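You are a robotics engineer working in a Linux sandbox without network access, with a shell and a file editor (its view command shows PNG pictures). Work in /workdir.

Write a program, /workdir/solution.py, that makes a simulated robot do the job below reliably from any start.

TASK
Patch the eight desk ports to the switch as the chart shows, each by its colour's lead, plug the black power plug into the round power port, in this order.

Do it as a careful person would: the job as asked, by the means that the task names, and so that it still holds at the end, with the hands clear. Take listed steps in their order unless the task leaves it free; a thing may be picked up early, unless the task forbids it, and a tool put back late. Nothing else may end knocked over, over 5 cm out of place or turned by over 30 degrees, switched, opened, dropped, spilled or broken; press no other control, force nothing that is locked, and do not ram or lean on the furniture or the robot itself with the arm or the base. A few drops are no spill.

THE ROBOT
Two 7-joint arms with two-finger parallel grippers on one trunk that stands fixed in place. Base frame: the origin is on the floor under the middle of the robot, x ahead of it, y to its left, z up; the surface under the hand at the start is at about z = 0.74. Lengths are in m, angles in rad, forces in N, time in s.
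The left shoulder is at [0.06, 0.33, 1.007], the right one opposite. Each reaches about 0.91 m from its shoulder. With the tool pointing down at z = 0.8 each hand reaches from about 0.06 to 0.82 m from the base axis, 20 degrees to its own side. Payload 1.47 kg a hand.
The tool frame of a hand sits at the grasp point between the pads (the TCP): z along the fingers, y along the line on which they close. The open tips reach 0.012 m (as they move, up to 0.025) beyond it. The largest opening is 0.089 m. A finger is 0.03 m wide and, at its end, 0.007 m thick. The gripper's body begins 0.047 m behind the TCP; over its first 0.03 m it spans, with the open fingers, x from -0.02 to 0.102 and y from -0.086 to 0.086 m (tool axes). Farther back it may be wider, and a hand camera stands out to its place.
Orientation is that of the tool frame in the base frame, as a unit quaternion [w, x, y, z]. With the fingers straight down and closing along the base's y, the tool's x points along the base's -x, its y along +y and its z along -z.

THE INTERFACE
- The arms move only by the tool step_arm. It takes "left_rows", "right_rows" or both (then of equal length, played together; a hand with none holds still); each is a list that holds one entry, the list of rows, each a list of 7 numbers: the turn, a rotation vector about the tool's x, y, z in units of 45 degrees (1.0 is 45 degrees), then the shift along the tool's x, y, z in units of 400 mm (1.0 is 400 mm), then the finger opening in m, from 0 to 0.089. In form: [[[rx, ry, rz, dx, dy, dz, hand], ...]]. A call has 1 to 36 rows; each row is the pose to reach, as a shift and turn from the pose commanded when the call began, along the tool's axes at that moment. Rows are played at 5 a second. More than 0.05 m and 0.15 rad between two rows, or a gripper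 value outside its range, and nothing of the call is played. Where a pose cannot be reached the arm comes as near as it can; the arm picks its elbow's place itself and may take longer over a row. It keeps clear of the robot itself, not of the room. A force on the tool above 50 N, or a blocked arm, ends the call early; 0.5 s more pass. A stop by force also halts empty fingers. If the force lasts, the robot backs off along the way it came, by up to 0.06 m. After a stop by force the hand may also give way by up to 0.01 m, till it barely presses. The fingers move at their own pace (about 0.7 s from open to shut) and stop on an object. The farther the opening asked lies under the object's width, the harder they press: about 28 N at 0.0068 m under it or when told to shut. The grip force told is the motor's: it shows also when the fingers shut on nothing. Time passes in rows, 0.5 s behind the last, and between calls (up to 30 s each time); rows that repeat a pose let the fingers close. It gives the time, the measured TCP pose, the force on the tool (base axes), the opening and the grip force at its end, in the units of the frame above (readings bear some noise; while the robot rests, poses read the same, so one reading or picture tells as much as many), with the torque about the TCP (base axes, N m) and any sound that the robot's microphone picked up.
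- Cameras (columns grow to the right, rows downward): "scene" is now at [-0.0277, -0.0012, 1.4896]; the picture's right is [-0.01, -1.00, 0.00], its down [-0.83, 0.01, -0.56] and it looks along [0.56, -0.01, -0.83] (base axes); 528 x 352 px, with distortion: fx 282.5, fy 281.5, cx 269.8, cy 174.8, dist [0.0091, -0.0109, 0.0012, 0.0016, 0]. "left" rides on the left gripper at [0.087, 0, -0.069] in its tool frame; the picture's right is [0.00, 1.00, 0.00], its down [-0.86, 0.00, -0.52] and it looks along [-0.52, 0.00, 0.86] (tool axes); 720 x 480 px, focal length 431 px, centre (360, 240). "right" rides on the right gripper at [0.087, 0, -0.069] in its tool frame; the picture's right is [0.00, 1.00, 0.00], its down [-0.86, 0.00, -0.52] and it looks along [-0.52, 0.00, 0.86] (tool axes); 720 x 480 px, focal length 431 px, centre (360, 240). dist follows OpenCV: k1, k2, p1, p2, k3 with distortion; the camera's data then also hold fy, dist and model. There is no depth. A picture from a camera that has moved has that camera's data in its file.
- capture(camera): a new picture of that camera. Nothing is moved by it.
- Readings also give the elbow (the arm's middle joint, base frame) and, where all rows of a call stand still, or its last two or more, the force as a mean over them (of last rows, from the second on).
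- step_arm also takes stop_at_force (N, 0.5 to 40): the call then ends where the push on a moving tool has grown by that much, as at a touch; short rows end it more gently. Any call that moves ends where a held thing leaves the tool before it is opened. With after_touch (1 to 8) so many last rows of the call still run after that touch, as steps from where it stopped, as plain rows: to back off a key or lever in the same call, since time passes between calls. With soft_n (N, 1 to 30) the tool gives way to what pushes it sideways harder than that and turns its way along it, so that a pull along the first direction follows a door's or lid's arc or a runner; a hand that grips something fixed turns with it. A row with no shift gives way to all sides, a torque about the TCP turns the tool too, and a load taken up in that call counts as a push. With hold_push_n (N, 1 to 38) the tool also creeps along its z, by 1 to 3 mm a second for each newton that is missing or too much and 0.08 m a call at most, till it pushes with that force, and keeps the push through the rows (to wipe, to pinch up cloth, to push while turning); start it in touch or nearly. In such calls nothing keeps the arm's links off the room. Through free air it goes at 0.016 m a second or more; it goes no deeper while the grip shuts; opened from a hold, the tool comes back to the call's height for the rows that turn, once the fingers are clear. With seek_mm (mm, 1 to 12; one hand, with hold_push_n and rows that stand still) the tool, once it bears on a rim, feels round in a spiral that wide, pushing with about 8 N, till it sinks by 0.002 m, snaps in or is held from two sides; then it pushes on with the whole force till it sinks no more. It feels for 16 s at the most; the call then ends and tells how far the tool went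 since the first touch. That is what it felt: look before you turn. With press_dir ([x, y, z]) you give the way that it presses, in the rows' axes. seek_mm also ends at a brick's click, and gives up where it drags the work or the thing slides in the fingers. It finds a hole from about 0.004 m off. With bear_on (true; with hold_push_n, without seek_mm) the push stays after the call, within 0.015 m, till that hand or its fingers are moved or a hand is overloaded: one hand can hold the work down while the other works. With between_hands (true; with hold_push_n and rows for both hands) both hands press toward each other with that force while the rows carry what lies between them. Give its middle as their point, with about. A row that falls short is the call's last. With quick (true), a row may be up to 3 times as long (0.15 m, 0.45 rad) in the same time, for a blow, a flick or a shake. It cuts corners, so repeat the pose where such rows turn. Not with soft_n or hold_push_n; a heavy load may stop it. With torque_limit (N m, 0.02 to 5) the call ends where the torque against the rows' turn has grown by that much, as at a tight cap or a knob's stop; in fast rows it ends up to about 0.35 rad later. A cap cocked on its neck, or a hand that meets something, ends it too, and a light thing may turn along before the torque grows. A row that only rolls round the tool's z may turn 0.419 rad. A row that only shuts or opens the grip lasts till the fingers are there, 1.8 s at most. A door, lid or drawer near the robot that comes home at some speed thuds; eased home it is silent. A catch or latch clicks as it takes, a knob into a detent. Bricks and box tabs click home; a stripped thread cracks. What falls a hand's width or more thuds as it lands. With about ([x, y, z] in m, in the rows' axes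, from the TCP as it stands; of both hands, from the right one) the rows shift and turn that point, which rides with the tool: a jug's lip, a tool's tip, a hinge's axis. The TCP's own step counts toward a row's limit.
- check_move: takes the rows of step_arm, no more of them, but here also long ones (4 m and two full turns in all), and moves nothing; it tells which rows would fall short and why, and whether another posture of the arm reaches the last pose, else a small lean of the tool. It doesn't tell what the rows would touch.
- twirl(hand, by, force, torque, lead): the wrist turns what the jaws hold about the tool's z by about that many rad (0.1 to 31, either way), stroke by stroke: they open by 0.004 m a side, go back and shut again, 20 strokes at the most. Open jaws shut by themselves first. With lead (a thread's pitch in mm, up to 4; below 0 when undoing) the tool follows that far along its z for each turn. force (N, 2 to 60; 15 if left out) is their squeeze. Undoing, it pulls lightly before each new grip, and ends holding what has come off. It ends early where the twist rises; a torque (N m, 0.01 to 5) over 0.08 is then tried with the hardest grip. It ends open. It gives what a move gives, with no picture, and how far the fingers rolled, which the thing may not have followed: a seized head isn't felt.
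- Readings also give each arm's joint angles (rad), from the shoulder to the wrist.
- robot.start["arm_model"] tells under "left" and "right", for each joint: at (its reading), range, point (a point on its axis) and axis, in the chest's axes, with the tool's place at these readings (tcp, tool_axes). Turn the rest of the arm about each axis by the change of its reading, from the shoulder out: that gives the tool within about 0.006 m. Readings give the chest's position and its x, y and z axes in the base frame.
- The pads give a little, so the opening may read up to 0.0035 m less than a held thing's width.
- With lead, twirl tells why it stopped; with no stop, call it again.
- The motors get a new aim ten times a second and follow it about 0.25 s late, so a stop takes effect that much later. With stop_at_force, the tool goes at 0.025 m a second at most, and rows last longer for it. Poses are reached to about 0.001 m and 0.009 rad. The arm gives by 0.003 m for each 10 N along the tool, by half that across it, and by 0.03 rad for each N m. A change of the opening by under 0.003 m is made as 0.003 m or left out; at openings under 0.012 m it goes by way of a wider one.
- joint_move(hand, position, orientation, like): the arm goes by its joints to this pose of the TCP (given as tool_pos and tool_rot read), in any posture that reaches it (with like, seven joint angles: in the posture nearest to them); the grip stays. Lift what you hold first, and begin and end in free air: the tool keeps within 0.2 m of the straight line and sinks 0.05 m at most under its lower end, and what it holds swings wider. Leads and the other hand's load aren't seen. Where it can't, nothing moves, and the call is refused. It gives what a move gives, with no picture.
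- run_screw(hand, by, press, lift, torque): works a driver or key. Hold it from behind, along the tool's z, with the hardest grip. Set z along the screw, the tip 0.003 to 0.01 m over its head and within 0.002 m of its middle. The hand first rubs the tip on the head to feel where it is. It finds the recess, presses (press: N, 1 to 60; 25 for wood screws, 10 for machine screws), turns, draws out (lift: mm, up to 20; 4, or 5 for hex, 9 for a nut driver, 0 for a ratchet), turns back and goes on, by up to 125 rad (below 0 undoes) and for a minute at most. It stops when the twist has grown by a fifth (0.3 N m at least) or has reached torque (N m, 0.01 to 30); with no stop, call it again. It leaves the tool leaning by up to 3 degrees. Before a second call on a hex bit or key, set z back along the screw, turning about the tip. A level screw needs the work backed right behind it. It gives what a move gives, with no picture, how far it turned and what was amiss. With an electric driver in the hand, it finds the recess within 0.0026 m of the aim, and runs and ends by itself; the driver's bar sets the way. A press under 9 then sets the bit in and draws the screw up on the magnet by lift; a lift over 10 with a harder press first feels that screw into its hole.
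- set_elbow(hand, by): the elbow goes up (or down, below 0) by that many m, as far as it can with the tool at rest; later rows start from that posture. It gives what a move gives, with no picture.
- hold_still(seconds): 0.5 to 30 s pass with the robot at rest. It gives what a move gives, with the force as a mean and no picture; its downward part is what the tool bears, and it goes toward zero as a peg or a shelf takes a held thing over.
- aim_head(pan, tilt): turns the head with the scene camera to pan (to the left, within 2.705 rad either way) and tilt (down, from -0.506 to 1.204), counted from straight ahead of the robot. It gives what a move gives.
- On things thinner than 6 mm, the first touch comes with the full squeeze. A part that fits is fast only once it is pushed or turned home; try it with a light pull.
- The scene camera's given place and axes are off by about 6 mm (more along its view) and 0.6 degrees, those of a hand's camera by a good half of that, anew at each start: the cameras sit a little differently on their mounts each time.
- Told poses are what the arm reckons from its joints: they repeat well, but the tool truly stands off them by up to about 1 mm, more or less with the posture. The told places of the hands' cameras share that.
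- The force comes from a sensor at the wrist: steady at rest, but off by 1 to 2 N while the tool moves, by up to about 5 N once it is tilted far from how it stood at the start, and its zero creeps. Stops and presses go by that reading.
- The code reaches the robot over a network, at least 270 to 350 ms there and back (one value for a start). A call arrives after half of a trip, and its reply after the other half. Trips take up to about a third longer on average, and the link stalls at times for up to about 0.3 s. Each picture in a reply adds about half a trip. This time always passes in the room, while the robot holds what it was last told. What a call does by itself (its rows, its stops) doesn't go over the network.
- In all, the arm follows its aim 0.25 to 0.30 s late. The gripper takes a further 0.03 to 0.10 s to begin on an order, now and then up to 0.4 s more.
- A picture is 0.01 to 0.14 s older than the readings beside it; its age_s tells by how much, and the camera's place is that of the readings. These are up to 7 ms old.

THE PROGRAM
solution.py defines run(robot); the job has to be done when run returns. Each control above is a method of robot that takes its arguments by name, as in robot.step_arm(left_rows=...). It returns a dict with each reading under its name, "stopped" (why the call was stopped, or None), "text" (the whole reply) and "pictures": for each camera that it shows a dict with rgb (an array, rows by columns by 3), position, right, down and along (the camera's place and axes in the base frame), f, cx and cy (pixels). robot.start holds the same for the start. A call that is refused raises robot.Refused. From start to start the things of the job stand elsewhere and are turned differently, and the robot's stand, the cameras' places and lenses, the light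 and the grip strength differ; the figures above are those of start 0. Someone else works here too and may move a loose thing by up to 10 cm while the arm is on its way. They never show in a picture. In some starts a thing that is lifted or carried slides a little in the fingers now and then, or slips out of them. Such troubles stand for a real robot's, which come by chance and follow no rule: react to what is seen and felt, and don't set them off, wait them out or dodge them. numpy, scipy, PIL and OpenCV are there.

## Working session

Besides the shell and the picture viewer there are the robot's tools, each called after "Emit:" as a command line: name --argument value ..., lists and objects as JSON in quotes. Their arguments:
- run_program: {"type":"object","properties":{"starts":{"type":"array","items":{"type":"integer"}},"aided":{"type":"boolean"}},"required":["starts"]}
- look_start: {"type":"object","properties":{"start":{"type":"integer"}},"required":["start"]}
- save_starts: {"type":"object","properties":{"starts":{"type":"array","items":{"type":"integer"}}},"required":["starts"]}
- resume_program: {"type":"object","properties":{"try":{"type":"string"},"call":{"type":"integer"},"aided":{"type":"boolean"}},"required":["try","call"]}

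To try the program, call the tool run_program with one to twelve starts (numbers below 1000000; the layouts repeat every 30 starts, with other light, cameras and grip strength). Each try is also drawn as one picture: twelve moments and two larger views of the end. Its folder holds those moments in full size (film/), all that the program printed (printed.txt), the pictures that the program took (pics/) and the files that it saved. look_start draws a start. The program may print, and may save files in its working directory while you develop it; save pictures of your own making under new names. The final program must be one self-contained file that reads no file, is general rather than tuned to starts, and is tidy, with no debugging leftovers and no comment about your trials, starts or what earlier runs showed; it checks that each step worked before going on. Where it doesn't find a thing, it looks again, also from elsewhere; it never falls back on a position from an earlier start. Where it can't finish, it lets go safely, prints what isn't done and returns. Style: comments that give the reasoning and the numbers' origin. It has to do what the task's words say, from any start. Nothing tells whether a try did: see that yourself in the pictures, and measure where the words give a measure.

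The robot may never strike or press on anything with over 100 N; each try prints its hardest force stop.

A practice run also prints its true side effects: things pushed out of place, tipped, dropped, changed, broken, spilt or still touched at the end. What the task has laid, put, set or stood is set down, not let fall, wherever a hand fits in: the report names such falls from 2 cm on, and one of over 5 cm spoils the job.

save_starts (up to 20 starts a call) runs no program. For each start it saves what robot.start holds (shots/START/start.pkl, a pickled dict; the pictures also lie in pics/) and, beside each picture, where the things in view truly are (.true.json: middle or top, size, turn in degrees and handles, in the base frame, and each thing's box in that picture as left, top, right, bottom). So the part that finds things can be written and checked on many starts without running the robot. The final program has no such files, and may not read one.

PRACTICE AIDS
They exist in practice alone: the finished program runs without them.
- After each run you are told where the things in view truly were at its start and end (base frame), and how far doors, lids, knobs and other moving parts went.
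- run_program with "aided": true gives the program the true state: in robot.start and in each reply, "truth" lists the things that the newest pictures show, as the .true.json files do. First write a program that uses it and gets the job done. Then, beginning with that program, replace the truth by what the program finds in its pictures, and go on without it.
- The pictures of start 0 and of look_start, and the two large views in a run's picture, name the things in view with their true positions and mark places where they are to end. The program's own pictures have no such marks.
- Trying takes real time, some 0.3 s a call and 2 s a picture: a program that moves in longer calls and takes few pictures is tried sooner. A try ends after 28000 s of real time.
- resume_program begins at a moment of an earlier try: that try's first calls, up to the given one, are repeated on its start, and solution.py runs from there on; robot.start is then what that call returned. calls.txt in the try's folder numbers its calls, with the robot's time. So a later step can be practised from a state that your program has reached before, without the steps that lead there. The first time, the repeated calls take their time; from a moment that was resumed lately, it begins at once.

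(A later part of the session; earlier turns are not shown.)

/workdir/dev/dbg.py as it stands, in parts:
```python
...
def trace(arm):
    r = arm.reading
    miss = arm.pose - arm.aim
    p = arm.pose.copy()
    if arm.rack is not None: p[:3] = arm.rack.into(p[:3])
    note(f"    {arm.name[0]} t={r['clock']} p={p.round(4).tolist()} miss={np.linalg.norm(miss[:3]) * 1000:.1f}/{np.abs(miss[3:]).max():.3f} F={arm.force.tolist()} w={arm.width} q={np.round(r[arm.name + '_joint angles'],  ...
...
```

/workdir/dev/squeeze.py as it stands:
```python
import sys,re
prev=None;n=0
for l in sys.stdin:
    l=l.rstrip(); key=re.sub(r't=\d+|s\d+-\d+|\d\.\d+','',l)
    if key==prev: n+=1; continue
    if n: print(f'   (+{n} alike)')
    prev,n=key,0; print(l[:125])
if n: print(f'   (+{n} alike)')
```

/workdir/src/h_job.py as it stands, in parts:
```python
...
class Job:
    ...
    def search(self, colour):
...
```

```bash
cd /workdir && sed -n 420,480p src/h_job.py; cat src/c_rack.py src/d_calib.py src/e_colour.py; cat dev/dbg.py; cat sum.sh tr.sh sh2.py dev/lib.py dev/ed.py
```

```text
            if not arm.move(*(shifted(pose, 0.005 * UP) for pose in (held.pose, held.moved(spot))), step=0.01, stop_at_force=6):
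                self.failed.append(grip)
        else:
            fits = abs(arm.width + 0.0002 - shape.width) < 0.0012
            note("   width", arm.width, "" if fits else "!odd")  # DEBUG
            if held.direct and fits and self.insert(held, colour, port, side):
                self.let_go(arm, shape.width + 0.005)
                self.mark_seated(colour, end)
                return
            goal = held.moved(spot)
            if colour != "black" and arm.width < shape.width - 0.001:
                goal = self.tipping(held, spot, goal)
            self.put_down(held, goal, side)
            note("   lost" * (arm.width < 0.001))  # DEBUG
        if held:
            self.spots.append(spot.origin)
            self.where[colour] = arm.rack.into(arm.aim[:3])[:2]
        self.let_go(arm, grip.opening)
        if arm.contorted:
            arm.park()

    def tipping(self, grip, spot, flat):
        arm, self.tip_way = grip.arm, -self.tip_way
        for way in (self.tip_way, -self.tip_way):
            pose = grip.holding(spot.out(0.023 * UP), spot.yaw, 0.9 * way)
            note("   tipping", way, arm.reaches(pose), arm.clears(pose, 0.03))  # DEBUG
            if arm.reaches(pose) and arm.clears(pose, 0.03) and arm.can_follow(at_height(pose, CARRY_Z), pose):
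                return pose
        return flat

    def plug_in(self, colour):
        self.failed, self.spots, misses = [], [], 0
        while self.open_ends(colour) and misses < 7:
            note("==", colour, len(self.ports[colour]) - len(self.open_ends(colour)), self.active.reading["clock"])  # DEBUG
            before = len(self.seated)
            self.attempt(colour)
            misses = misses + 1 if len(self.seated) == before else 0
        self.active.park()

    def work(self):
        self.survey()
        for _ in range(2):
            left = [colour for colour in COLOURS if self.open_ends(colour)]
            while left:
                colour = min(left, key=lambda name: np.linalg.norm(self.where.get(name, (0.15, 0.2)) - np.array([-0.06, -0.015]))
                             + 0.5 * sum(self.over[other, name] > self.over[name, other] + 2.5 for other in left))
                note("order", colour, {k: round(float(v)) for k, v in self.over.items() if v > 2 and k[0] in left and k[1] in left})  # DEBUG
                left.remove(colour)
                self.plug_in(colour)
        self.plug_in("black")
        note("== end 0", self.active.reading["clock"])  # DEBUG
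        self.overview(np.array([0.0, -0.02]))
        self.active.park()
        print(len(self.seated), "seated", [colour for colour in self.ports if self.open_ends(colour)])


def run(robot):
    Job(robot).work()


def match_model(view, points, light, shifts, yaws, blur):
    image = cv2.GaussianBlur(view.log, (0, 0), blur)
    best = (-1.0, None)
    for yaw in yaws:
        pixels = view.project(shifts[:, None] + points @ rot("z", yaw).T)
        seen, value = sample(view.free, pixels) > 0.99, sample(image, pixels)
        count = np.maximum(seen.sum(1, keepdims=True), 1)
        a = (value - (value * seen).sum(1, keepdims=True) / count) * seen
        b = (light - (light * seen).sum(1, keepdims=True) / count) * seen
        score = (a * b).sum(1) / np.sqrt(((a * a).sum(1) + 0.01 * count[:, 0]) * (b * b).sum(1) + 1e-9)
        score *= np.minimum(1, seen.mean(1) / 0.8)
        k = score.argmax()
        if score[k] > best[0]:
            best = (score[k], Frame.level(*shifts[k], yaw))
    return best


def rough_rack(view):
    ys = np.linspace(RACK_RIGHT + 0.012, RACK_LEFT - 0.012, 12)
    dark = np.vstack([grid([0.012, 0.05, 0.088], ys, SWITCH_TOP), grid(0, ys, 0.012)])
    ends = [RACK_RIGHT - 0.03, RACK_LEFT + 0.03]
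    light = np.vstack([grid([-0.015, -0.035], ys, 0), grid(PANEL_X + 0.015, ys, PANEL_TOP), grid(PANEL_X, ys, 0.066),
                       grid(np.linspace(0.0, 0.1, 5), ends, SWITCH_TOP)])
    level = np.r_[np.zeros(len(dark)), np.ones(len(light))]
    shifts = grid(np.arange(0.35, 0.80, 0.008), np.arange(-0.45, 0.45, 0.008), TABLE)
    return match_model(view, np.vstack([dark, light]), level, shifts, np.arange(-0.3, 0.31, 0.06), 1.2)


def fine_rack(view, near):
    dark, light = [], []
    for y in PORT_Y:
        dark += [grid(0, y + np.array([-0.003, 0.003]), SWITCH_Z), grid(0, y + np.array([-0.015, 0.015]), SWITCH_Z),
                 grid(0, y, SWITCH_Z - 0.014), grid(PANEL_X, y + np.array([-0.003, 0.003]), PANEL_Z)]
        light += [grid(0, y + np.array([-0.009, 0.009]), SWITCH_Z), grid(0, y, SWITCH_Z + np.array([-0.007, 0.007])),
                  grid(PANEL_X, y, PANEL_Z - 0.02)]
    dark.append(grid(0, np.r_[PORT_Y[0] + np.array([0.021, 0.03, 0.039]), PORT_Y[7] - np.array([0.021, 0.03, 0.05])], SWITCH_Z))
    dark, light = np.vstack(dark), np.vstack(light)
    level = np.r_[np.zeros(len(dark)), np.ones(len(light))]
    for span, rise, step, turn in ((0.036, 0.012, 0.003, 0.025), (0.004, 0.004, 0.001, 0.006)):
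        around = np.arange(-span, span + 1e-6, step)
        shifts = near.origin + grid(around, around, np.arange(-rise, rise + 1e-6, step))
        score, near = match_model(view, np.vstack([dark, light]), level, shifts, near.yaw + turn * np.arange(-3, 4), 1.2)
    return score, near


def on_chart(ys, zs):
    points = grid(0.0, ys, zs)
    points[:, 0] = (points[:, 2] - 0.094) * 0.58
    return points


CHART_PITCH = 0.0424
CHART_Y = (3.5 - np.arange(8)) * CHART_PITCH - 0.02
CHART_SQUARES = on_chart(CHART_Y, 0.153)


def find_chart(view, rack):
    gaps = np.r_[CHART_Y[0] + np.array([0.06, 0.04]), CHART_Y[0] + (0.5 - np.arange(9)) * CHART_PITCH]
    dark = on_chart(gaps, [0.112, 0.147, 0.160])
    light = np.vstack([on_chart(gaps, [0.099, 0.177]), on_chart([-0.207, 0.205], [0.12, 0.14, 0.16]), CHART_SQUARES])
    level = np.r_[np.zeros(len(dark)), np.ones(len(light) - 8), np.full(8, 0.6)]
    near = rack * Frame.level(0.24, 0.23, 0, 0)
    for span, step, turn in ((0.12, 0.004, 0.02), (0.006, 0.001, 0.005)):
        around = np.arange(-span, span + 1e-6, step)
        score, near = match_model(view, np.vstack([dark, light]), level, near.origin + grid(around, around, 0),
                                  near.yaw + turn * np.arange(-3, 4), 1.0)
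    return score, near


SWITCH_PORTS, PANEL_PORTS = grid(0, PORT_Y, SWITCH_Z), grid(PANEL_X, PORT_Y, PANEL_Z)
POWER_PORT = np.array([0.0, POWER_Y, SWITCH_Z])
HOLE = np.array([0.0065, 0.0045])


def sight_port(view, rack, port, search):
    step = 0.00025
    ray = rack.into(view.pose.origin) - port
    if -ray[0] < 0.3 * np.linalg.norm(ray):
        return None
    margin = round(search / step)
    ys, zs = (np.arange(-n, n + 1) * step for n in np.round((HOLE + 0.002) / step) + margin)
    pixels = view.project(rack.out(port + np.stack(np.broadcast_arrays(0, ys, zs[:, None]), -1)))
    model = (np.abs(ys[margin:-margin]) > HOLE[0]) | (np.abs(zs[margin:-margin, None]) > HOLE[1])
    model = cv2.GaussianBlur(model.astype(np.float32), (0, 0), 1.5)
    score = cv2.matchTemplate(sample(np.sqrt(view.rgb.max(2)), pixels), model, cv2.TM_CCOEFF_NORMED)
    row, col = np.unravel_index(score.argmax(), score.shape)
    if score[row, col] < 0.8 or not (0 < row < 2 * margin and 0 < col < 2 * margin):
        return None
    if sample(view.free, pixels[row:row + model.shape[0], col:col + model.shape[1]]).min() < 0.99:
        return None
    peak = [(a - c) / (a - 2 * b + c) / 2 for a, b, c in (score[row, col - 1:col + 2], score[row - 1:row + 2, col])]
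    return port + np.array([0, col - margin + peak[0], row - margin + peak[1]]) * step


def calibrate(views, rack):
    error = np.zeros(6)
    for count, search in [(k + 1, 0.012) for k in range(len(views))] + [(len(views), 0.003)]:
        sightings = []
        for view in views[:count]:
            view.pose = view.told * nudge(error)
            for port in np.vstack([SWITCH_PORTS, PANEL_PORTS]):
                seen = sight_port(view, rack, port, search)
                if seen is not None:
                    sightings.append((view, port, view.project(rack.out(seen))))
        if len(sightings) < 5 * count:
            return None

        def misses(x):
            place, mount = Frame.level(*x[:4]), nudge(x[4:])
            pixels = [view.project(place.out(port), view.told * mount) - pixel for view, port, pixel in sightings]
            return np.r_[np.ravel(pixels), (x[2] - TABLE) / 0.0005, x[4:7] / 0.005, x[7:] / 0.01]

        fit = least_squares(misses, np.r_[rack.origin, rack.yaw, error], loss="soft_l1", f_scale=0.5, x_scale=0.001)
        rack, error = Frame.level(*fit.x[:4]), fit.x[4:]
    for view in views:
        view.pose = view.told * nudge(error)
    score, again = fine_rack(views[0], rack)
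    return (rack, error) if score > 0.7 and np.linalg.norm(again.origin - rack.origin) < 0.01 else None


TINTS = {"red": (2, 0.73), "orange": (25, 0.81), "yellow": (46, 0.82), "green": (131, 0.60),
         "blue": (224, 0.71), "purple": (275, 0.51), "pink": (330, 0.42)}
COLOURS = [*TINTS, "white"]
LABEL = {name: k + 1 for k, name in enumerate([*COLOURS, "black"])}


def tint_labels(balanced):
    hue, saturation, value = cv2.split(cv2.cvtColor(balanced.astype(np.float32), cv2.COLOR_RGB2HSV))
    hues, full = np.array(list(TINTS.values())).T
    apart = np.abs((np.arange(361)[:, None] - hues + 180) % 360 - 180)
    nearest = apart.argmin(1)[hue.astype(int)]
    tinted = (saturation > 0.55 * full[nearest]) & (saturation * value > 0.2) & (apart.min(1)[hue.astype(int)] < 22)
    return np.where(tinted, nearest + 1, 0).astype(np.uint8)


def name_swatches(colours, grey):
    hue, saturation, _ = cv2.cvtColor((colours / grey).astype(np.float32)[None], cv2.COLOR_RGB2HSV)[0].T
    seen = saturation * np.exp(1j * np.radians(hue))
    known = np.array([s * np.exp(1j * np.radians(h)) for h, s in TINTS.values()] + [0])
    cost = np.abs(seen[:, None] - known)
    rows, cols = linear_sum_assignment(cost)
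    return [COLOURS[k] for k in cols], cost[rows, cols].max()


def read_swatches(sights, centres, spread):
    colours = []
    for centre in centres:
        found = []
        for view, frame in sights:
            pixels = view.project(frame.out(centre + spread))
            found += list(sample(view.rgb, pixels)[sample(view.free, pixels) > 0.99] / np.median(view.rgb, axis=(0, 1)))
        if not found:
            return None, 1.0
        colours.append(np.median(found, axis=0))
    return name_swatches(np.array(colours), 1.0)


import pickle
LOG = open("trace.txt", "w")
SHOTS = []
def note(*a):
    print(*a, file=LOG, flush=True)
def trace(arm):
    r = arm.reading
    miss = arm.pose - arm.aim
    p = arm.pose.copy()
    if arm.rack is not None: p[:3] = arm.rack.into(p[:3])
    note(f"    {arm.name[0]} t={r['clock']} p={p.round(4).tolist()} miss={np.linalg.norm(miss[:3]) * 1000:.1f}/{np.abs(miss[3:]).max():.3f} F={arm.force.tolist()} w={arm.width} q={np.round(r[arm.name + '_joint angles'], 2).tolist()} {r.get('heard', '')} {r['stopped'] or ''}")
def record(arm, reply, view):
    t = reply.get("truth")
    view.truth = t.get("things", t) if isinstance(t, dict) else t
    pic = dict(reply["pictures"][arm.name])
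    pic["rgb"] = cv2.imencode(".png", pic["rgb"])[1]
    n = len(SHOTS); SHOTS.append(0)
    note(f"    shot {n}")
    pickle.dump(dict(pic=pic, hand=arm.name, opening=arm.width, error=arm.error, truth=view.truth, pose=arm.pose,
                     rack=None if arm.rack is None else np.r_[arm.rack.origin, arm.rack.yaw]), open(f"shot{n:03d}.pkl", "wb"))
_run = run
def run(robot):
    import traceback
    try:
        _run(robot)
    except Exception:
        note("!crash", traceback.format_exc())
        print("CRASH", traceback.format_exc()[-300:])
#!/bin/bash
# sum.sh run... : attempts that were not plain successes
python3 - "$@" <<'P'
import sys,re
for run in sys.argv[1:]:
    print('#####',run); line=''; shots=[]; good=[]
    def flush():
        global good
        if not line: return
        if re.search(r'direct. p\S+ SNAP( short)?$',line) and 'POP' not in line and '!' not in line: good.append(line.split()[0][:2]+line.split()[1]); return
        if good: print('  ok:',' '.join(good)); good=[]
        print(line, 's%d-%d'%(shots[0],shots[-1]) if shots else '')
    for l in open(f'/workdir/runs/{run}/trace.txt'):
        l=l.strip()
        if l.startswith('=='):
            flush(); p=l.split(); cur=f'{p[1]} {p[2]} t={float(p[3]):.0f}'; line=cur; shots=[]
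        elif l.startswith('shot'): shots.append(int(l.split()[1]))
        elif not line:
            if l.startswith('!'): print(l)
        elif l.startswith('grip'): line+=' | '+l.split()[1][0]+' '+' '.join(l[l.index('cost')+5:].split())
        elif l.startswith('probe'): line+=' p'+re.findall(r'\[ *(\S+)',l)[0]
        elif l.startswith('width') and 'odd' in l: line+=' ODD'+l.split()[1]
        elif l.startswith('check') and 'would fall short' in l: line+=' CANT'
        elif l.startswith('tipping'): line+=' tip'
        elif l.startswith(('not taken','lost','no grip','!')): line+=' '+l.upper()[:40]
        elif l[:4] in('l t=','r t='):
            if 'snap' in l: line+=' SNAP'
            if 'pop' in l: line+=' POP'
            if 'left the tool' in l: line+=' LEFT'
            elif 'stopped in' in l: line+=' stop'
            m=re.search(r'miss=(\S+)/(\S+)',l)
            if float(m[1])>18 or float(m[2])>0.07: line+=' short'
    flush()
P
#!/bin/bash
# tr.sh run from to : compact trace
sed -n "/$2/,/$3/p" runs/$1/trace.txt | sed -E 's/ q=\[[^]]*\]//; s/, /,/g; s/np.float64//g; s/^ +//' | cut -c1-${4:-150}
import sys
exec(open('/workdir/dev/lib.py').read())
cols=int(sys.argv[1]); scale=float(sys.argv[2]); ims=[]; run=None
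for a in sys.argv[3:]:
    if ':' in a:
        run,a=a.split(':'); run=sorted(glob.glob(f'/workdir/runs/*_start{run}'))[-1].split('/')[-1] if '_' not in run else run
    crop=a.endswith('c'); n=int(a.rstrip('c'))
    im=shot(run,n)['bgr'][::-1,::-1].copy()
    im=np.clip(im*min(2.0,150/np.median(im)),0,255).astype(np.uint8)
    if crop: im=cv2.resize(im[100:340,180:540],None,fx=2,fy=2,interpolation=cv2.INTER_CUBIC)
    cv2.putText(im,run.split('start')[1]+':'+str(n),(5,30),0,1,(0,255,255),2); ims.append(im)
mont(ims,cols,'/workdir/v/a.png',scale)
import glob, pickle, json, sys, time
sys.path.insert(0,'/workdir')
from mont import mont
exec(''.join(open(f).read() for f in sorted(glob.glob('/workdir/src/*.py'))))
np.set_printoptions(precision=4,suppress=True,linewidth=160)
def loadpic(f):
    if f.endswith('.pkl'):
        return list(pickle.load(open(f,'rb'))['pictures'].values())[0]
    p=json.load(open(f[:-4]+'.json')); p['rgb']=cv2.imread(f)[:,:,::-1].copy(); return p
def start(s): return pickle.load(open(f'/workdir/shots/{s}/start.pkl','rb'))
def shot(run,n):
    d=pickle.load(open(f'/workdir/runs/{run}/shot{n:03d}.pkl','rb'))
    d['pic']['rgb']=cv2.imdecode(d['pic']['rgb'],1)
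    d['view']=View(d['pic'],d['error'],d['opening'])
    d['bgr']=d['pic']['rgb'][:,:,::-1].copy()
    d['frame']=None if d['rack'] is None else Frame.level(*d['rack'])
    return d
def startshots(starts=range(30)):
    for s in starts:
        st=start(s); rack=rough_rack(View(st['pictures']['scene']))[1]
        rack=Frame.level(round(rack.origin[0]/0.05+0.15)*0.05,round((rack.origin[1]-0.015)/0.05)*0.05+0.015,TABLE,0)
        for h in ('left','right'):
            t=json.load(open(f'/workdir/shots/{s}/pics/000_{h}.true.json'))['things']
            yield dict(name=f's{s}{h[0]}',view=View(st['pictures'][h],opening=0.089),truth=t,frame=rack,pic=st['pictures'][h],opening=0.089,error=np.zeros(6))
PAL=np.array([[90,90,90],[0,0,255],[0,128,255],[0,255,255],[0,200,0],[255,80,0],[200,0,140],[200,140,255],[255,255,255],[0,0,0]],np.uint8)
def draw(plan,colours=None,labels=False,crop=True):
    im=np.clip(plan.rgb[:,:,::-1]*140,0,255).astype(np.uint8)
    if labels: im=PAL[plan.labels]
    im=np.ascontiguousarray(im); im[~plan.seen]//=2
    for c in colours if colours is not None else LABEL:
        for p in plan.plugs(c):
            q=plan.cells(p.place.out([[-0.013,-0.009,0.006],[0.01,-0.009,0.006],[0.023,0,0.006],[0.01,0.009,0.006],[-0.013,0.009,0.006]]))
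            cv2.polylines(im,[np.round(q*16).astype(np.int32)],True,(255,255,0),1,cv2.LINE_AA,4)
            plan.txt=getattr(plan,'txt',[])+[(q[2],'%s%d'%(c[0],p.score*100))]
    im=im[::-1,::-1].copy()
    for q,t in getattr(plan,'txt',[]): cv2.putText(im,t,(int(im.shape[1]-q[0])-12,int(im.shape[0]-q[1])-3),0,0.35,(0,255,255),1)
    plan.txt=[]
    if crop and plan.seen.any():
        r,c=np.nonzero(plan.seen[::-1,::-1]); im=im[r.min():r.max(),c.min():c.max()]
    return im
def sub(f,a,b,n=1):
    f='/workdir/src/'+f; s=open(f).read(); assert a in s,(f,a); open(f,'w').write(s.replace(a,b) if n==0 else s.replace(a,b,n))
def between(f,a,b,new):
    f='/workdir/src/'+f; s=open(f).read(); i=s.index(a); j=s.index(b,i+1) if b else len(s); open(f,'w').write(s[:i]+new+s[j:])
```

```bash
cd /workdir && ls runs | tail -15; ls runs/017_start71 | head -20; ./sum.sh 017_start71 | python3 dev/squeeze.py | head -60
```

```text
016_start51
016_start52
016_start53
017_start54
017_start55
017_start56
017_start57
017_start71
017_start73
017_start74
017_start75
017_start78
017_start79
017_start81
017_start83
calls.txt
film
film.png
pics
printed.txt
shot000.pkl
shot001.pkl
shot002.pkl
shot003.pkl
shot004.pkl
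shot005.pkl
shot006.pkl
shot007.pkl
shot008.pkl
shot009.pkl
shot010.pkl
shot011.pkl
shot012.pkl
shot013.pkl
shot014.pkl
##### 017_start71
yellow 0 t=88 | l 0.03 direct0 stop p-4.5 SNAP s17-20
  ok: ye1 wh0 wh1 or0 or1
pink 0 t=400 | r 2.60 cable s41-42
  ok: pi0 pi1 pu0 pu1
green 0 t=650 | l 2.37 cable s59-60
  ok: gr0 gr1
red 0 t=787 | l 0.39 direct0 stop p-5.8 SNAP s69-73
  ok: re1 bl0
blue 1 t=954 | l 0.03 direct0 p-6.2 p-4.8 s82-87
   (+1 alike)
blue 1 t=1130 | l 0.03 direct0 NOT TAKEN s94-95
blue 1 t=1141 | l 0.53 direct0 p-10. p-9.2 p-8.5 p-7.6 p-10.3 p-7.2 s96-101
blue 1 t=1242 | l 0.35 direct0 ODD0.0115 tip s102-104
blue 1 t=1286 | l 0.03 direct0 NOT TAKEN s105-107
   (+5 alike)
blue 1 t=1387 | l 2.33 cable NOT TAKEN s123-125
   (+2 alike)
  ok: bl0
end 0 t=1550 s142-142
```

```bash
cd /workdir && python3 sh2.py 3 0.7 71:82 83 84 85 86 87 102 105 106
```

```text
(no output)
```

View /workdir/v/a.png

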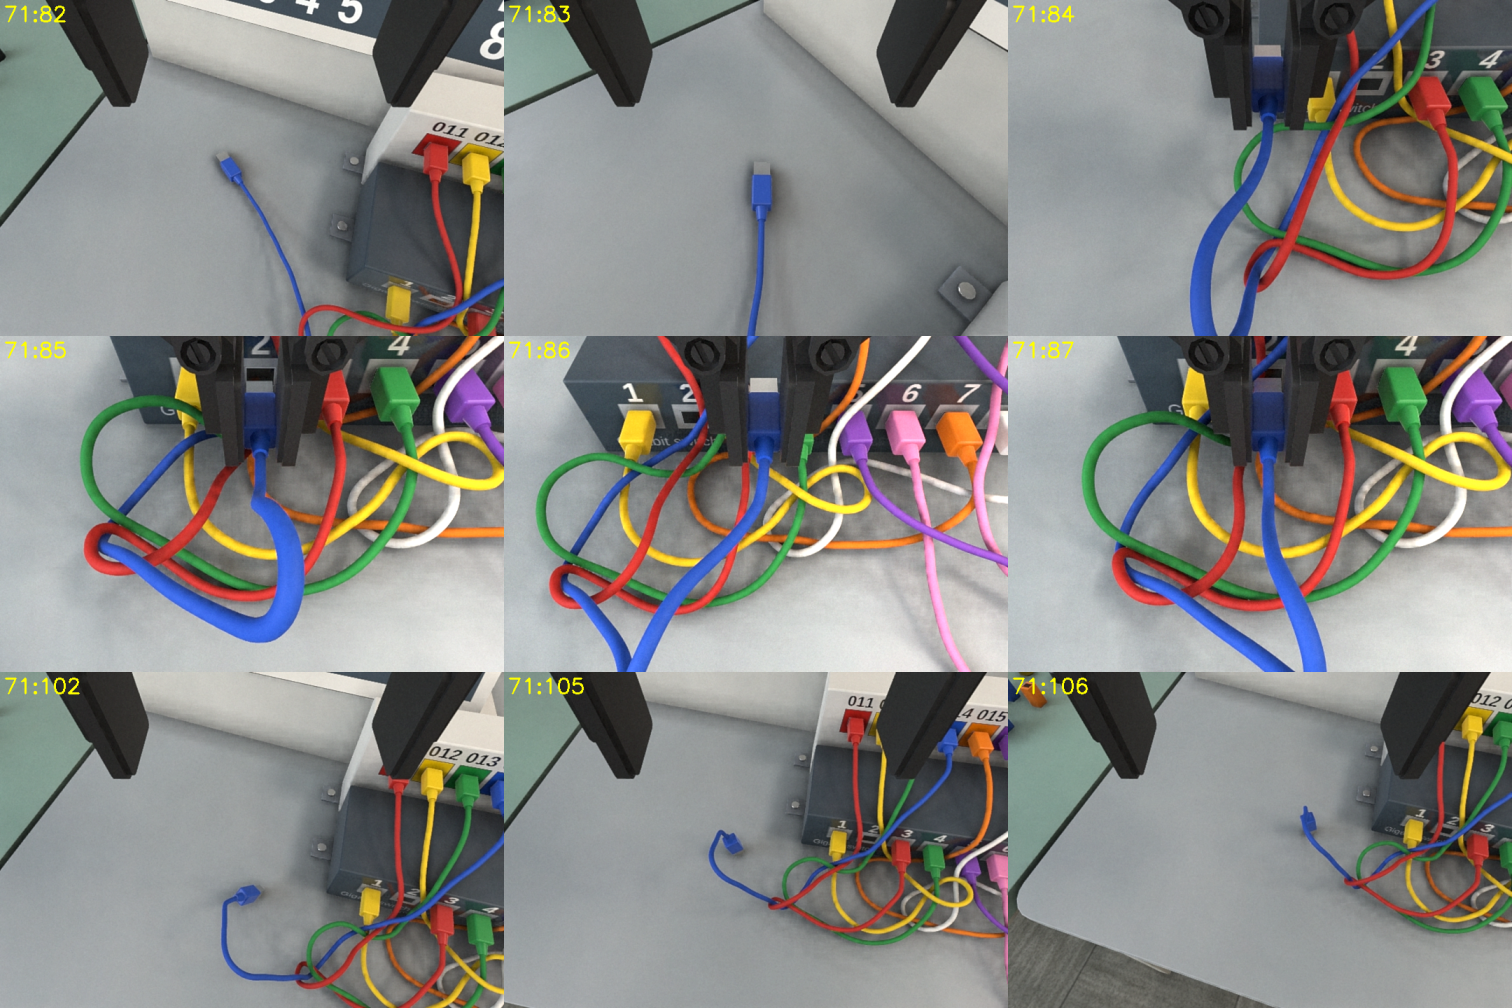

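```bash
cd /workdir && ./tr.sh 017_start71 "shot 83" "shot 88" 170
```

```text
shot 83
plug [0.078 0.28  0.   ] 0.87 0.87 (0.0,0.0025)
l t=962.2 p=[0.0712,0.2717,0.1276,0.8691,-0.0036,0.0017] miss=0.7/0.004 F=[0.2,0.1,0.2] w=0.0229  
l t=966.5 p=[0.0713,0.2726,0.0433,0.8691,-0.0036,0.0017] miss=1.1/0.004 F=[0.1,0.0,0.1] w=0.0229  
l t=967.5 p=[0.0714,0.2712,0.0431,0.8691,0.0108,-0.0006] miss=0.6/0.011 F=[0.3,0.0,-0.2] w=0.0229  
l t=969.4 p=[0.0714,0.2712,0.0276,0.8691,0.0116,0.0012] miss=0.9/0.012 F=[0.4,-0.2,0.2] w=0.0229  
l t=970.7 p=[0.0712,0.2712,0.0277,0.8691,0.0098,0.0021] miss=0.9/0.010 F=[0.4,0.0,0.2] w=0.0137  
width 0.0137 
check every row is in reach
l t=984.8 p=[-0.0466,0.1344,0.0883,0.002,0.014,0.006] miss=1.2/0.006 F=[0.0,-0.2,0.3] w=0.0137  
shot 84
l t=990.1 p=[-0.0374,0.0749,0.0555,0.0059,0.018,0.0079] miss=1.5/0.008 F=[-0.5,1.8,5.0] w=0.0137  
l t=991.1 p=[-0.0379,0.0752,0.0539,0.002,0.01,-0.006] miss=0.4/0.006 F=[0.2,1.6,4.9] w=0.0137  
shot 85
l t=993.1 p=[-0.0319,0.0744,0.0526,0.0,0.004,-0.004] miss=3.7/0.006 F=[-6.0,2.0,5.7] w=0.0137  
probe 0 0 [-6.2  0.4  0.8]
l t=994.7 p=[-0.0305,0.0742,0.0513,-0.0039,-0.024,0.006] miss=14.9/0.034 F=[-29.3,6.0,13.2] w=0.0137  
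l t=996.0 p=[-0.0208,0.0747,0.053,-0.008,-0.014,0.0019] miss=10.7/0.024 F=[-16.4,3.0,5.1] w=0.0137  
l t=997.3 p=[-0.0198,0.0744,0.0528,-0.012,-0.02,0.0039] miss=14.8/0.030 F=[-25.1,4.3,8.7] w=0.0137  
l t=998.3 p=[-0.0208,0.0744,0.0522,-0.006,0.012,-0.004] miss=0.4/0.007 F=[-0.4,1.3,4.2] w=0.0137  
l t=1001.6 p=[-0.0464,0.0744,0.0874,-0.002,0.006,-0.004] miss=1.8/0.004 F=[0.0,-0.4,0.3] w=0.0137  
l t=1005.7 p=[-0.0465,0.0346,0.0875,-0.002,0.006,-0.004] miss=1.8/0.004 F=[0.4,0.2,0.0] w=0.0137  
shot 86
l t=1010.2 p=[-0.0389,0.0747,0.0521,-0.004,0.006,-0.004] miss=2.3/0.005 F=[0.2,-0.5,1.6] w=0.0137  
l t=1011.2 p=[-0.0378,0.0747,0.0542,-0.002,0.006,-0.004] miss=0.4/0.004 F=[-0.4,-0.2,0.3] w=0.0137  
shot 87
l t=1013.2 p=[-0.0312,0.0725,0.0525,-0.002,0.002,-0.006] miss=4.0/0.008 F=[-5.2,-2.7,0.0] w=0.0137  
probe 0 0 [-4.8 -2.5 -0.3]
l t=1014.8 p=[-0.0228,0.0743,0.0533,0.002,-0.006,0.0] miss=7.0/0.016 F=[-13.9,0.3,2.6] w=0.0137  
l t=1016.1 p=[-0.0216,0.0741,0.0533,0.0,-0.012,0.002] miss=10.9/0.022 F=[-20.9,1.6,4.9] w=0.0137  
l t=1017.3 p=[-0.0208,0.0742,0.0535,0.0,-0.02,0.004] miss=15.4/0.030 F=[-29.4,3.1,7.1] w=0.0137  
l t=1018.4 p=[-0.0217,0.074,0.0527,0.004,0.008,-0.004] miss=0.7/0.004 F=[1.0,-1.1,-2.6] w=0.0137  
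l t=1021.7 p=[-0.0458,0.0738,0.0888,0.004,0.008,-0.004] miss=0.5/0.004 F=[0.2,-0.4,0.0] w=0.0137  
l t=1035.7 p=[0.0181,0.2764,0.0429,0.8844,0.0053,0.0019] miss=0.4/0.005 F=[0.3,0.3,0.8] w=0.0137  
l t=1037.3 p=[0.0181,0.2763,0.0279,0.8844,0.0053,0.0019] miss=0.4/0.005 F=[0.1,-0.5,1.1] w=0.0137  

l t=1038.6 p=[0.0181,0.2767,0.0279,0.8933,0.0053,0.0019] miss=0.7/0.004 F=[0.1,-0.5,0.4] w=0.0225  
l t=1044.7 p=[0.0184,0.2757,0.1601,0.8933,0.0053,0.0019] miss=0.5/0.004 F=[0.0,-0.2,0.5] w=0.0225  
== blue 1 1044.7
l t=1047.0 p=[-0.0287,0.258,0.2199,0.3681,0.0043,0.0012] miss=0.5/0.004 F=[0.2,-0.2,0.6] w=0.0888  
shot 88
```

```bash
cd /workdir && cat > dev/press.py <<'E'
import re,sys,glob
for run in sorted(glob.glob('/workdir/runs/'+sys.argv[1]+'*')):
    L=open(run+'/trace.txt').read().split('\n'); cur=''
    for i,l in enumerate(L):
        if l.startswith('=='): cur=' '.join(l.split()[1:3])
        if l.strip().startswith('probe'):
            f=float(re.findall(r'\[ *(\S+)',l)[0])
            if -f<7.5 and (len(sys.argv)<3 or sys.argv[2] in cur):
                s=''; snap=False
                for m in L[i+1:i+6]:
                    g=re.search(r'p=\[(\S+), (\S+), (\S+),.*F=\[(\S+), (\S+), (\S+)\]',m)
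                    if not g: break
                    x=float(g[1]); x=x-0.105 if x>0.04 else x
                    s+=' %.1f/%.0f%s'%(x*1000,-float(g[4]),'*' if 'snap' in m else '')
                    snap|='snap' in m
                    if -float(g[4])<5 and len(s)>12: break
                print(run[-2:],cur,f,s,'' if snap else 'NOSNAP')
E
python3 dev/press.py 017_start71; python3 dev/press.py 017 | grep NOSNAP; python3 dev/press.py 016 | grep NOSNAP
```

```text
71 yellow 0 -4.5  -20.8/12* -20.0/-1 
71 yellow 1 -4.4  -20.5/12* -20.1/1 
71 white 0 -3.2  -24.0/15 -23.6/24 -19.4/21* -19.4/-2 
71 white 1 -4.5  -25.6/20* -26.0/-2 
71 orange 0 -4.9  -25.0/14* -25.4/1 
71 orange 1 -2.9  -20.5/10* -20.6/-2 
71 pink 0 -4.8  -24.2/14* -23.8/-5 
71 pink 1 -3.7  -21.2/16* -21.4/4 
71 purple 0 -6.8  -25.7/20 -22.6/21* -23.0/-0 
71 purple 1 -5.1  -24.4/18 -21.4/24* -21.8/0 
71 green 0 -4.3  -22.9/15 -19.9/18* -20.2/1 
71 green 1 -3.3  -26.2/25 -20.9/19 -17.9/25* -18.4/-2 
71 red 0 -5.8  -22.8/15* -23.1/-2 
71 red 1 -3.2  -20.8/12* -20.2/-5 
71 blue 0 -4.3  -21.7/13* -20.6/-3 
71 blue 1 -6.2  -30.5/29 -20.8/16 -19.8/25 -20.8/0 NOSNAP
71 blue 1 -4.8  -22.8/14 -21.6/21 -20.8/29 -21.7/-1 NOSNAP
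71 blue 1 -6.4  -27.7/23 -27.3/30 -22.5/30 -23.6/2 NOSNAP
71 blue 1 -2.7  -20.8/7 -19.7/17 -19.2/23 -21.4/1 NOSNAP
71 blue 1 -7.2  -26.3/27 -24.1/31 -21.3/31 -22.0/2 NOSNAP
71 black 0 -5.1  -28.6/18 -24.4/17* -24.6/-2 
71 blue 1 -6.2  -30.5/29 -20.8/16 -19.8/25 -20.8/0 NOSNAP
71 blue 1 -4.8  -22.8/14 -21.6/21 -20.8/29 -21.7/-1 NOSNAP
71 blue 1 -6.4  -27.7/23 -27.3/30 -22.5/30 -23.6/2 NOSNAP
71 blue 1 -2.7  -20.8/7 -19.7/17 -19.2/23 -21.4/1 NOSNAP
71 blue 1 -7.2  -26.3/27 -24.1/31 -21.3/31 -22.0/2 NOSNAP
73 orange 1 -2.3  -22.0/13 -20.6/19 -19.9/25 -21.0/2 NOSNAP
74 yellow 0 -5.6  -23.5/11 -20.4/14 -16.6/14 -17.1/-0 NOSNAP
78 black 0 0.0  -20.9/6 -19.2/11 -18.7/19 -19.2/-0 NOSNAP
78 black 0 -0.4  -20.7/6 -19.0/12 -18.5/20 -19.0/2 NOSNAP
78 black 0 -0.4  -20.8/10 -20.0/17 -19.1/24 -19.6/1 NOSNAP
78 black 0 -0.4  -17.6/5 -16.5/11 -16.0/18 -17.0/3 NOSNAP
78 black 0 -0.3  -16.7/5 -16.2/11 -15.9/18 -16.9/2 NOSNAP
78 black 0 -1.0  -20.7/9 -18.9/15 -17.7/22 -18.7/-0 NOSNAP
78 black 0 -1.2  -21.1/9 -19.1/16 -18.3/23 -19.0/-1 NOSNAP
78 black 0 -0.1  -19.3/7 -17.1/12 -16.6/21 -17.2/-1 NOSNAP
78 black 0 -0.2  -19.2/8 -17.3/12 -16.6/21 -17.2/-1 NOSNAP
79 black 0 -2.8  -23.0/15 -22.1/19 -20.1/24 -20.8/-1 NOSNAP
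79 black 0 -3.2  -23.1/13 -22.1/19 -20.6/26 -21.3/-2 NOSNAP
79 black 0 -4.3  -24.4/15 -23.4/22 -21.3/24 -21.9/-3 NOSNAP
79 black 0 -4.4  -23.8/15 -23.1/21 -21.4/26 -22.0/-2 NOSNAP
79 black 0 -6.5  -26.3/20 -25.9/28 -24.1/30 -24.9/-2 NOSNAP
79 black 0 -5.7  -25.6/19 -24.8/25 -23.1/30 -23.9/-5 NOSNAP
79 black 0 -7.0  -27.2/19 -26.5/25 -25.4/31 -26.4/-2 NOSNAP
79 black 0 -6.8  -27.0/19 -26.5/25 -25.7/30 -26.1/-2 NOSNAP
79 black 0 -5.3  -25.1/17 -24.4/22 -22.7/28 -23.7/-2 NOSNAP
79 black 0 -5.2  -24.3/16 -23.8/21 -22.9/28 -23.8/-1 NOSNAP
81 black 0 -0.8  -20.8/10 -19.3/16 -18.3/23 -18.8/0 NOSNAP
81 black 0 -1.1  -20.5/12 -18.9/17 -18.2/23 -18.9/1 NOSNAP
81 black 0 -0.2  -21.1/14 -20.3/21 -19.7/26 -20.5/1 NOSNAP
81 black 0 -5.6  -25.2/18 -24.7/23 -24.5/28 -25.1/-0 NOSNAP
81 black 0 -5.3  -25.8/17 -25.0/23 -24.6/30 -25.7/-1 NOSNAP
41 red 1 -4.6  -37.1/28 -35.8/34 -22.9/16 -23.5/-2 NOSNAP
43 white 0 -4.1  -27.7/19 -26.4/24 -25.7/30 -26.1/-1 NOSNAP
43 white 0 -6.8  -27.3/17 -26.3/23 -25.0/30 -25.6/-2 NOSNAP
52 purple 0 -7.1  -26.8/21 -25.9/23 -24.3/28 -24.5/-3 NOSNAP
53 white 1 0.3  -24.3/21 -23.9/27 -16.4/21 -16.8/1 NOSNAP
53 white 1 -0.1  -18.8/10 -17.2/15 -16.4/23 -17.2/-1 NOSNAP
```

```bash
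cd /workdir && ./sum.sh 017_start78 017_start79 017_start81 | grep -A30 -E "####|black" | grep -E "####|black"; python3 dev/press.py 017 black | grep -v NOSNAP; python3 dev/press.py 016 black;  python3 sh2.py 4 0.52 78:84c 85c 86 87 88 79:99c 100c 101 102 103 104 105
```

```text
##### 017_start78
black 0 t=998 | r 0.39 direct0 p0. p-0.4 s84-89
black 0 t=1090 | r 0.39 direct0 p-0.4 stop short stop short stop short stop short stop short s90-93
black 0 t=1145 | l 3.57 cable stop NOT TAKEN s94-98
black 0 t=1194 | l 0.24 direct0 p-0.4 p-0.3 stop short s99-104
black 0 t=1276 | l 2.70 cable s105-106
black 0 t=1308 | r 0.39 direct0 p-1. p-1.2 s107-112
black 0 t=1397 | r 0.39 direct0 p-0.1 p-0.2 s113-118
##### 017_start79
black 0 t=1157 | r 1.49 s97-98
black 0 t=1203 | r 0.38 direct0 p-2.8 p-3.2 s99-104
black 0 t=1298 | r 0.38 direct0 p-4.3 p-4.4 s105-110
black 0 t=1384 | l 0.32 direct0 p-7.8 p-6.5 short p-5.7 short s111-116
black 0 t=1485 | l 0.26 direct0 p-8.1 p-7. short p-8.1 p-6.8 short s117-122
black 0 t=1586 | r 2.50 cable s123-124
black 0 t=1628 | r 0.38 direct0 p-5.3 p-5.2 s125-130
##### 017_start81
black 0 t=1013 | r 0.37 direct0 p-0.8 p-1.1 s85-90
black 0 t=1103 | r 0.37 direct0 p-0.2 stop short stop short stop short stop short stop short s91-94
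black 0 t=1158 | l 3.64 cable s95-99
black 0 t=1215 | l 0.26 direct0 p-5.6 short p-5.3 short s100-105
54 black 0 -5.3  -24.7/16 -23.5/21 -19.5/21* -20.1/-1 
55 black 0 -3.4  -22.5/12 -19.1/14* -19.4/-2 
56 black 0 -2.2  -22.7/14 -21.2/19 -17.3/20* -17.9/1 
57 black 0 -6.6  -24.6/15 -19.7/16* -20.0/-0 
71 black 0 -5.1  -28.6/18 -24.4/17* -24.6/-2 
73 black 0 -3.5  -21.7/10 -20.1/15* -20.4/-2 
74 black 0 -7.0  -28.2/20 -24.5/22* -24.8/-2 
75 black 0 -2.6  -30.5/13 -27.7/16 -25.1/20* -25.8/-0 
81 black 0 -4.7  -23.8/17 -22.8/23 -19.3/24* -20.0/1 
83 black 0 -4.6  -31.3/18 -26.5/17* -27.1/2 
42 black 0 -6.3  -24.6/18 -20.3/19* -20.8/-1 
43 black 0 -3.6  -23.1/14 -19.1/14* -19.3/1 
44 black 0 -5.1  -19.5/10* -19.7/-0 
45 black 0 -5.6  -24.8/16 -21.7/16* -21.5/-2 
46 black 0 -3.3  -21.1/7* -21.1/-2 
48 black 0 -5.1  -23.1/16 -19.0/15* -19.3/1 
49 black 0 -6.3  -25.9/17 -25.0/23 -21.4/23* -22.0/-3 
50 black 0 -2.2  -21.4/13 -20.0/19 -16.0/20* -16.5/1 
51 black 0 -2.7  -23.2/12 -18.7/12* -19.0/-2 
52 black 0 -5.9  -25.4/17 -21.1/17* -21.5/0 
53 black 0 -4.4  -22.3/17 -19.1/17* -19.3/-1 
```

View /workdir/v/a.png

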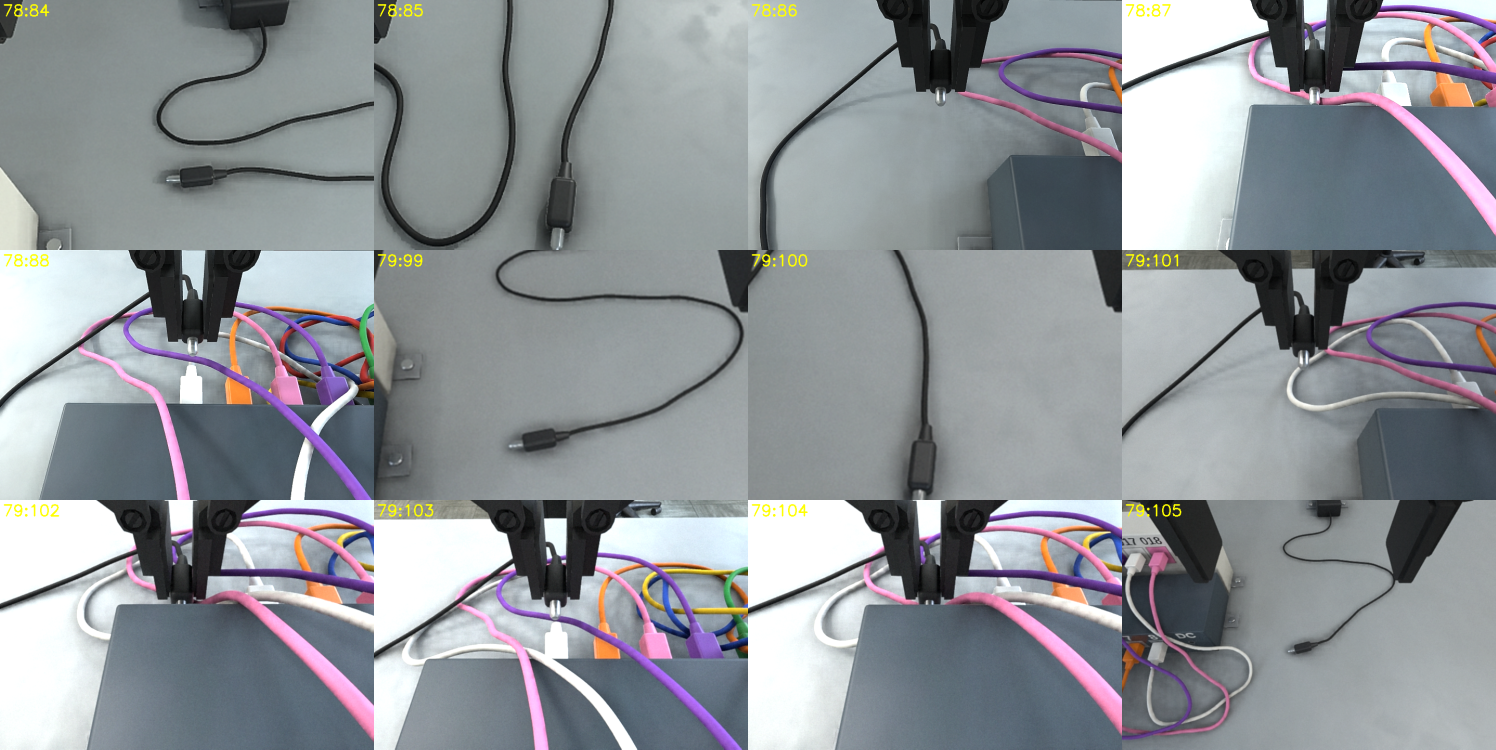

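```bash
cd /workdir && ./tr.sh 017_start78 "shot 87" "shot 88" 170;  ./tr.sh 017_start79 "shot 102" "shot 103" 170; ./tr.sh 017_start81 "shot 102" "shot 105" 170; ./tr.sh 017_start81 "shot 106" "== end" 170; head -3 runs/017_start78/calls.txt
```

```text
shot 87
r t=1039.5 p=[-0.0273,-0.1454,0.0548,-3.1439,-0.086,-0.0061] miss=0.7/0.006 F=[-0.8,0.2,-0.2] w=0.012  
probe 0 0 [ 0.   0.  -0.2]
r t=1040.9 p=[-0.0209,-0.1457,0.0539,-3.1397,-0.078,-0.0039] miss=3.1/0.006 F=[-5.6,0.5,-1.7] w=0.012  
r t=1042.1 p=[-0.0192,-0.1457,0.0538,-3.1376,-0.072,0.0001] miss=6.3/0.011 F=[-11.3,-2.0,1.8] w=0.012  
r t=1043.3 p=[-0.0187,-0.1459,0.054,-3.1315,-0.064,0.0023] miss=10.9/0.019 F=[-19.3,-1.9,3.8] w=0.012  
r t=1044.3 p=[-0.0192,-0.1458,0.0536,-3.1418,-0.082,-0.006] miss=0.6/0.006 F=[0.2,2.7,-2.3] w=0.012  
r t=1047.5 p=[-0.045,-0.1463,0.0901,-3.1457,-0.082,-0.0022] miss=1.0/0.002 F=[-0.6,-0.1,-0.4] w=0.012  
r t=1051.7 p=[-0.0446,-0.1053,0.0896,-3.1457,-0.082,-0.0022] miss=0.5/0.002 F=[-0.3,0.4,-0.3] w=0.012  
shot 88
shot 102
r t=1245.7 p=[-0.0269,-0.1446,0.0529,-3.1396,0.008,0.008] miss=1.7/0.008 F=[-2.6,-0.4,2.1] w=0.0119  
probe 0 0 [-2.8 -0.7  0.6]
r t=1247.2 p=[-0.023,-0.1446,0.0531,-3.1377,0.022,0.014] miss=6.8/0.015 F=[-15.0,-3.9,7.3] w=0.0119  
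r t=1248.6 p=[-0.0221,-0.1448,0.0533,-3.1358,0.028,0.0139] miss=11.2/0.021 F=[-18.8,-3.2,6.4] w=0.0119  
r t=1249.8 p=[-0.0201,-0.1447,0.0536,-3.1319,0.0361,0.0158] miss=14.5/0.029 F=[-23.8,-2.8,6.7] w=0.0119  
r t=1251.1 p=[-0.0208,-0.1447,0.0528,-3.1376,0.006,0.006] miss=0.8/0.006 F=[1.3,0.3,1.2] w=0.0119  
r t=1254.3 p=[-0.0428,-0.1445,0.088,-3.1396,0.006,0.008] miss=0.5/0.008 F=[0.4,0.1,0.2] w=0.0119  
r t=1258.5 p=[-0.0428,-0.1049,0.0871,-3.1396,0.006,0.008] miss=1.4/0.008 F=[0.3,0.3,0.6] w=0.0119  
shot 103
shot 102
l t=1246.3 p=[-0.0346,-0.1455,0.056,-0.002,0.002,0.0] miss=0.8/0.002 F=[-0.6,-0.6,0.3] w=0.0122  
shot 103
l t=1248.2 p=[-0.0277,-0.1455,0.0559,-0.006,-0.0,0.004] miss=2.3/0.005 F=[-6.2,3.2,2.6] w=0.0122  
probe 0 0 [-5.6  3.8  2.3]
l t=1249.7 p=[-0.0252,-0.1457,0.0561,-0.0079,-0.012,0.012] miss=8.8/0.017 F=[-17.9,8.3,5.9] w=0.0122  
l t=1250.9 p=[-0.0247,-0.1456,0.0563,-0.0119,-0.0201,0.0119] miss=13.7/0.025 F=[-23.3,7.5,4.3] w=0.0122  
l t=1252.1 p=[-0.0245,-0.1454,0.0565,-0.0178,-0.0301,0.0117] miss=18.8/0.035 F=[-27.9,6.6,4.0] w=0.0122  
l t=1253.3 p=[-0.0251,-0.1453,0.0556,-0.006,0.008,0.004] miss=1.4/0.005 F=[0.2,1.1,-0.7] w=0.0122  
l t=1256.2 p=[-0.0423,-0.1464,0.0913,-0.008,0.006,0.002] miss=1.0/0.007 F=[-1.2,-0.3,0.5] w=0.0122  
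l t=1260.1 p=[-0.0427,-0.1054,0.0916,-0.008,0.006,0.002] miss=0.6/0.007 F=[-0.9,-0.3,0.2] w=0.0122  
shot 104
l t=1264.6 p=[-0.0349,-0.1457,0.0557,-0.008,0.006,0.002] miss=1.0/0.007 F=[-0.9,-0.1,0.4] w=0.0122  
l t=1265.6 p=[-0.0348,-0.1444,0.0568,-0.0,0.006,0.002] miss=0.7/0.002 F=[-0.8,-0.3,0.3] w=0.0122  
shot 105
shot 106
plug [-0.005 -0.238  0.   ] 1.06 0.84 (0.0,0.0025)
grip left [ 0.538 -0.182  0.767  1.059  0.     0.   ] cost 0.29 direct0  
spot [-0.05 -0.27 -0.  ] 1.06
l t=1302.9 p=[-0.01,-0.2476,0.1281,1.0589,0.0027,0.0007] miss=1.1/0.003 F=[-1.2,-0.4,1.1] w=0.0889  
shot 107
plug [-0.005 -0.239  0.   ] 0.96 0.8 (0.0,0.0025)
l t=1305.2 p=[-0.0105,-0.248,0.1266,0.9622,0.0018,-0.0009] miss=0.9/0.003 F=[-1.1,-0.4,0.4] w=0.0209  
l t=1309.4 p=[-0.0108,-0.2476,0.0428,0.9622,0.0018,-0.0009] miss=0.7/0.003 F=[-1.3,-0.1,0.9] w=0.0209  
l t=1311.2 p=[-0.0107,-0.2473,0.0271,0.9622,0.0018,-0.0009] miss=0.9/0.003 F=[-0.8,-0.3,0.4] w=0.0209  
l t=1312.5 p=[-0.0108,-0.2473,0.0274,0.9622,0.0018,-0.0009] miss=0.9/0.003 F=[-0.9,-0.4,0.6] w=0.0122  
width 0.0122 
check every row is in reach
l t=1319.8 p=[-0.041,-0.2043,0.0889,-0.004,0.002,0.0] miss=0.9/0.003 F=[-0.9,-0.2,0.5] w=0.0122  
shot 108
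l t=1325.0 p=[-0.0336,-0.1446,0.0541,-0.004,0.002,0.0] miss=0.4/0.003 F=[-1.0,-0.4,0.9] w=0.0122  
shot 109
l t=1326.9 p=[-0.0265,-0.1451,0.054,-0.006,-0.004,0.002] miss=2.3/0.006 F=[-5.7,0.6,1.7] w=0.0122  
probe 0 0 [-4.7  1.   0.8]
l t=1328.3 p=[-0.0238,-0.1455,0.054,-0.0059,-0.016,0.01] miss=8.7/0.018 F=[-17.4,5.7,4.9] w=0.0122  
l t=1329.6 p=[-0.0228,-0.1453,0.0542,-0.0099,-0.022,0.0099] miss=12.9/0.024 F=[-23.0,5.8,4.7] w=0.0122  
l t=1330.8 p=[-0.0193,-0.1453,0.0537,-0.0139,-0.0281,0.0078] miss=14.9/0.030 F=[-23.7,4.1,2.1] w=0.0122 snap 
l t=1331.8 p=[-0.02,-0.1454,0.0529,-0.004,-0.0,0.0] miss=0.8/0.003 F=[-1.4,-1.3,-0.1] w=0.0122  
l t=1333.0 p=[-0.0205,-0.1451,0.0531,-0.004,-0.0,0.0] miss=0.6/0.003 F=[-1.0,-0.4,0.4] w=0.0167  
l t=1338.1 p=[-0.0206,-0.1453,0.1608,-0.006,-0.0,0.0] miss=0.8/0.005 F=[-0.6,0.0,0.5] w=0.0167  
l t=1339.7 p=[-0.075,-0.0987,0.2597,-0.006,0.002,0.0] miss=0.9/0.002 F=[-1.0,-0.2,0.2] w=0.0167  
l t=1342.9 p=[-0.2776,0.4942,0.3095,1.1954,-0.0033,0.0022] miss=1.3/0.005 F=[-0.9,-0.5,0.4] w=0.0167  
== end 0 1342.9
1 2.0 s step_arm
2 4.5 s joint_move
3 5.9 s step_arm
```

```bash
cd /workdir && grep -E " (1043\.3|1040\.9) s" runs/017_start78/calls.txt; grep -E " (1017\.3|1013\.2) s" runs/017_start71/calls.txt; grep -E " (1249\.8) s" runs/017_start79/calls.txt
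cat > solution.py <<'E'
import numpy as np
from scipy.spatial.transform import Rotation
def run(robot):
    r=robot.start
    hand=max(('left','right'),key=lambda h: abs(r[h+'_contact_force'][0]))
    for k in range(7):
        w,x,y,z=r[hand+'_tool_rot']; R=Rotation.from_quat([x,y,z,w]).as_matrix()
        d=R.T@np.array([0.003,0,0.0003])
        r=robot.step_arm(**{hand+'_rows':[[[0,0,0,*(d/0.4).tolist(),0.0]]]})
        print(r[hand+'_tool_pos'],r[hand+'_contact_force'],r[hand+'_torque'],r[hand+'_gripper_width'],r.get('heard'),r['stopped'])
        if r['stopped'] or r.get('heard'): break
    robot.capture(camera=hand)
E
```

```text
413 1040.9 s step_arm
415 1043.3 s step_arm
406 1013.2 s step_arm
409 1017.3 s step_arm
483 1249.8 s step_arm
```

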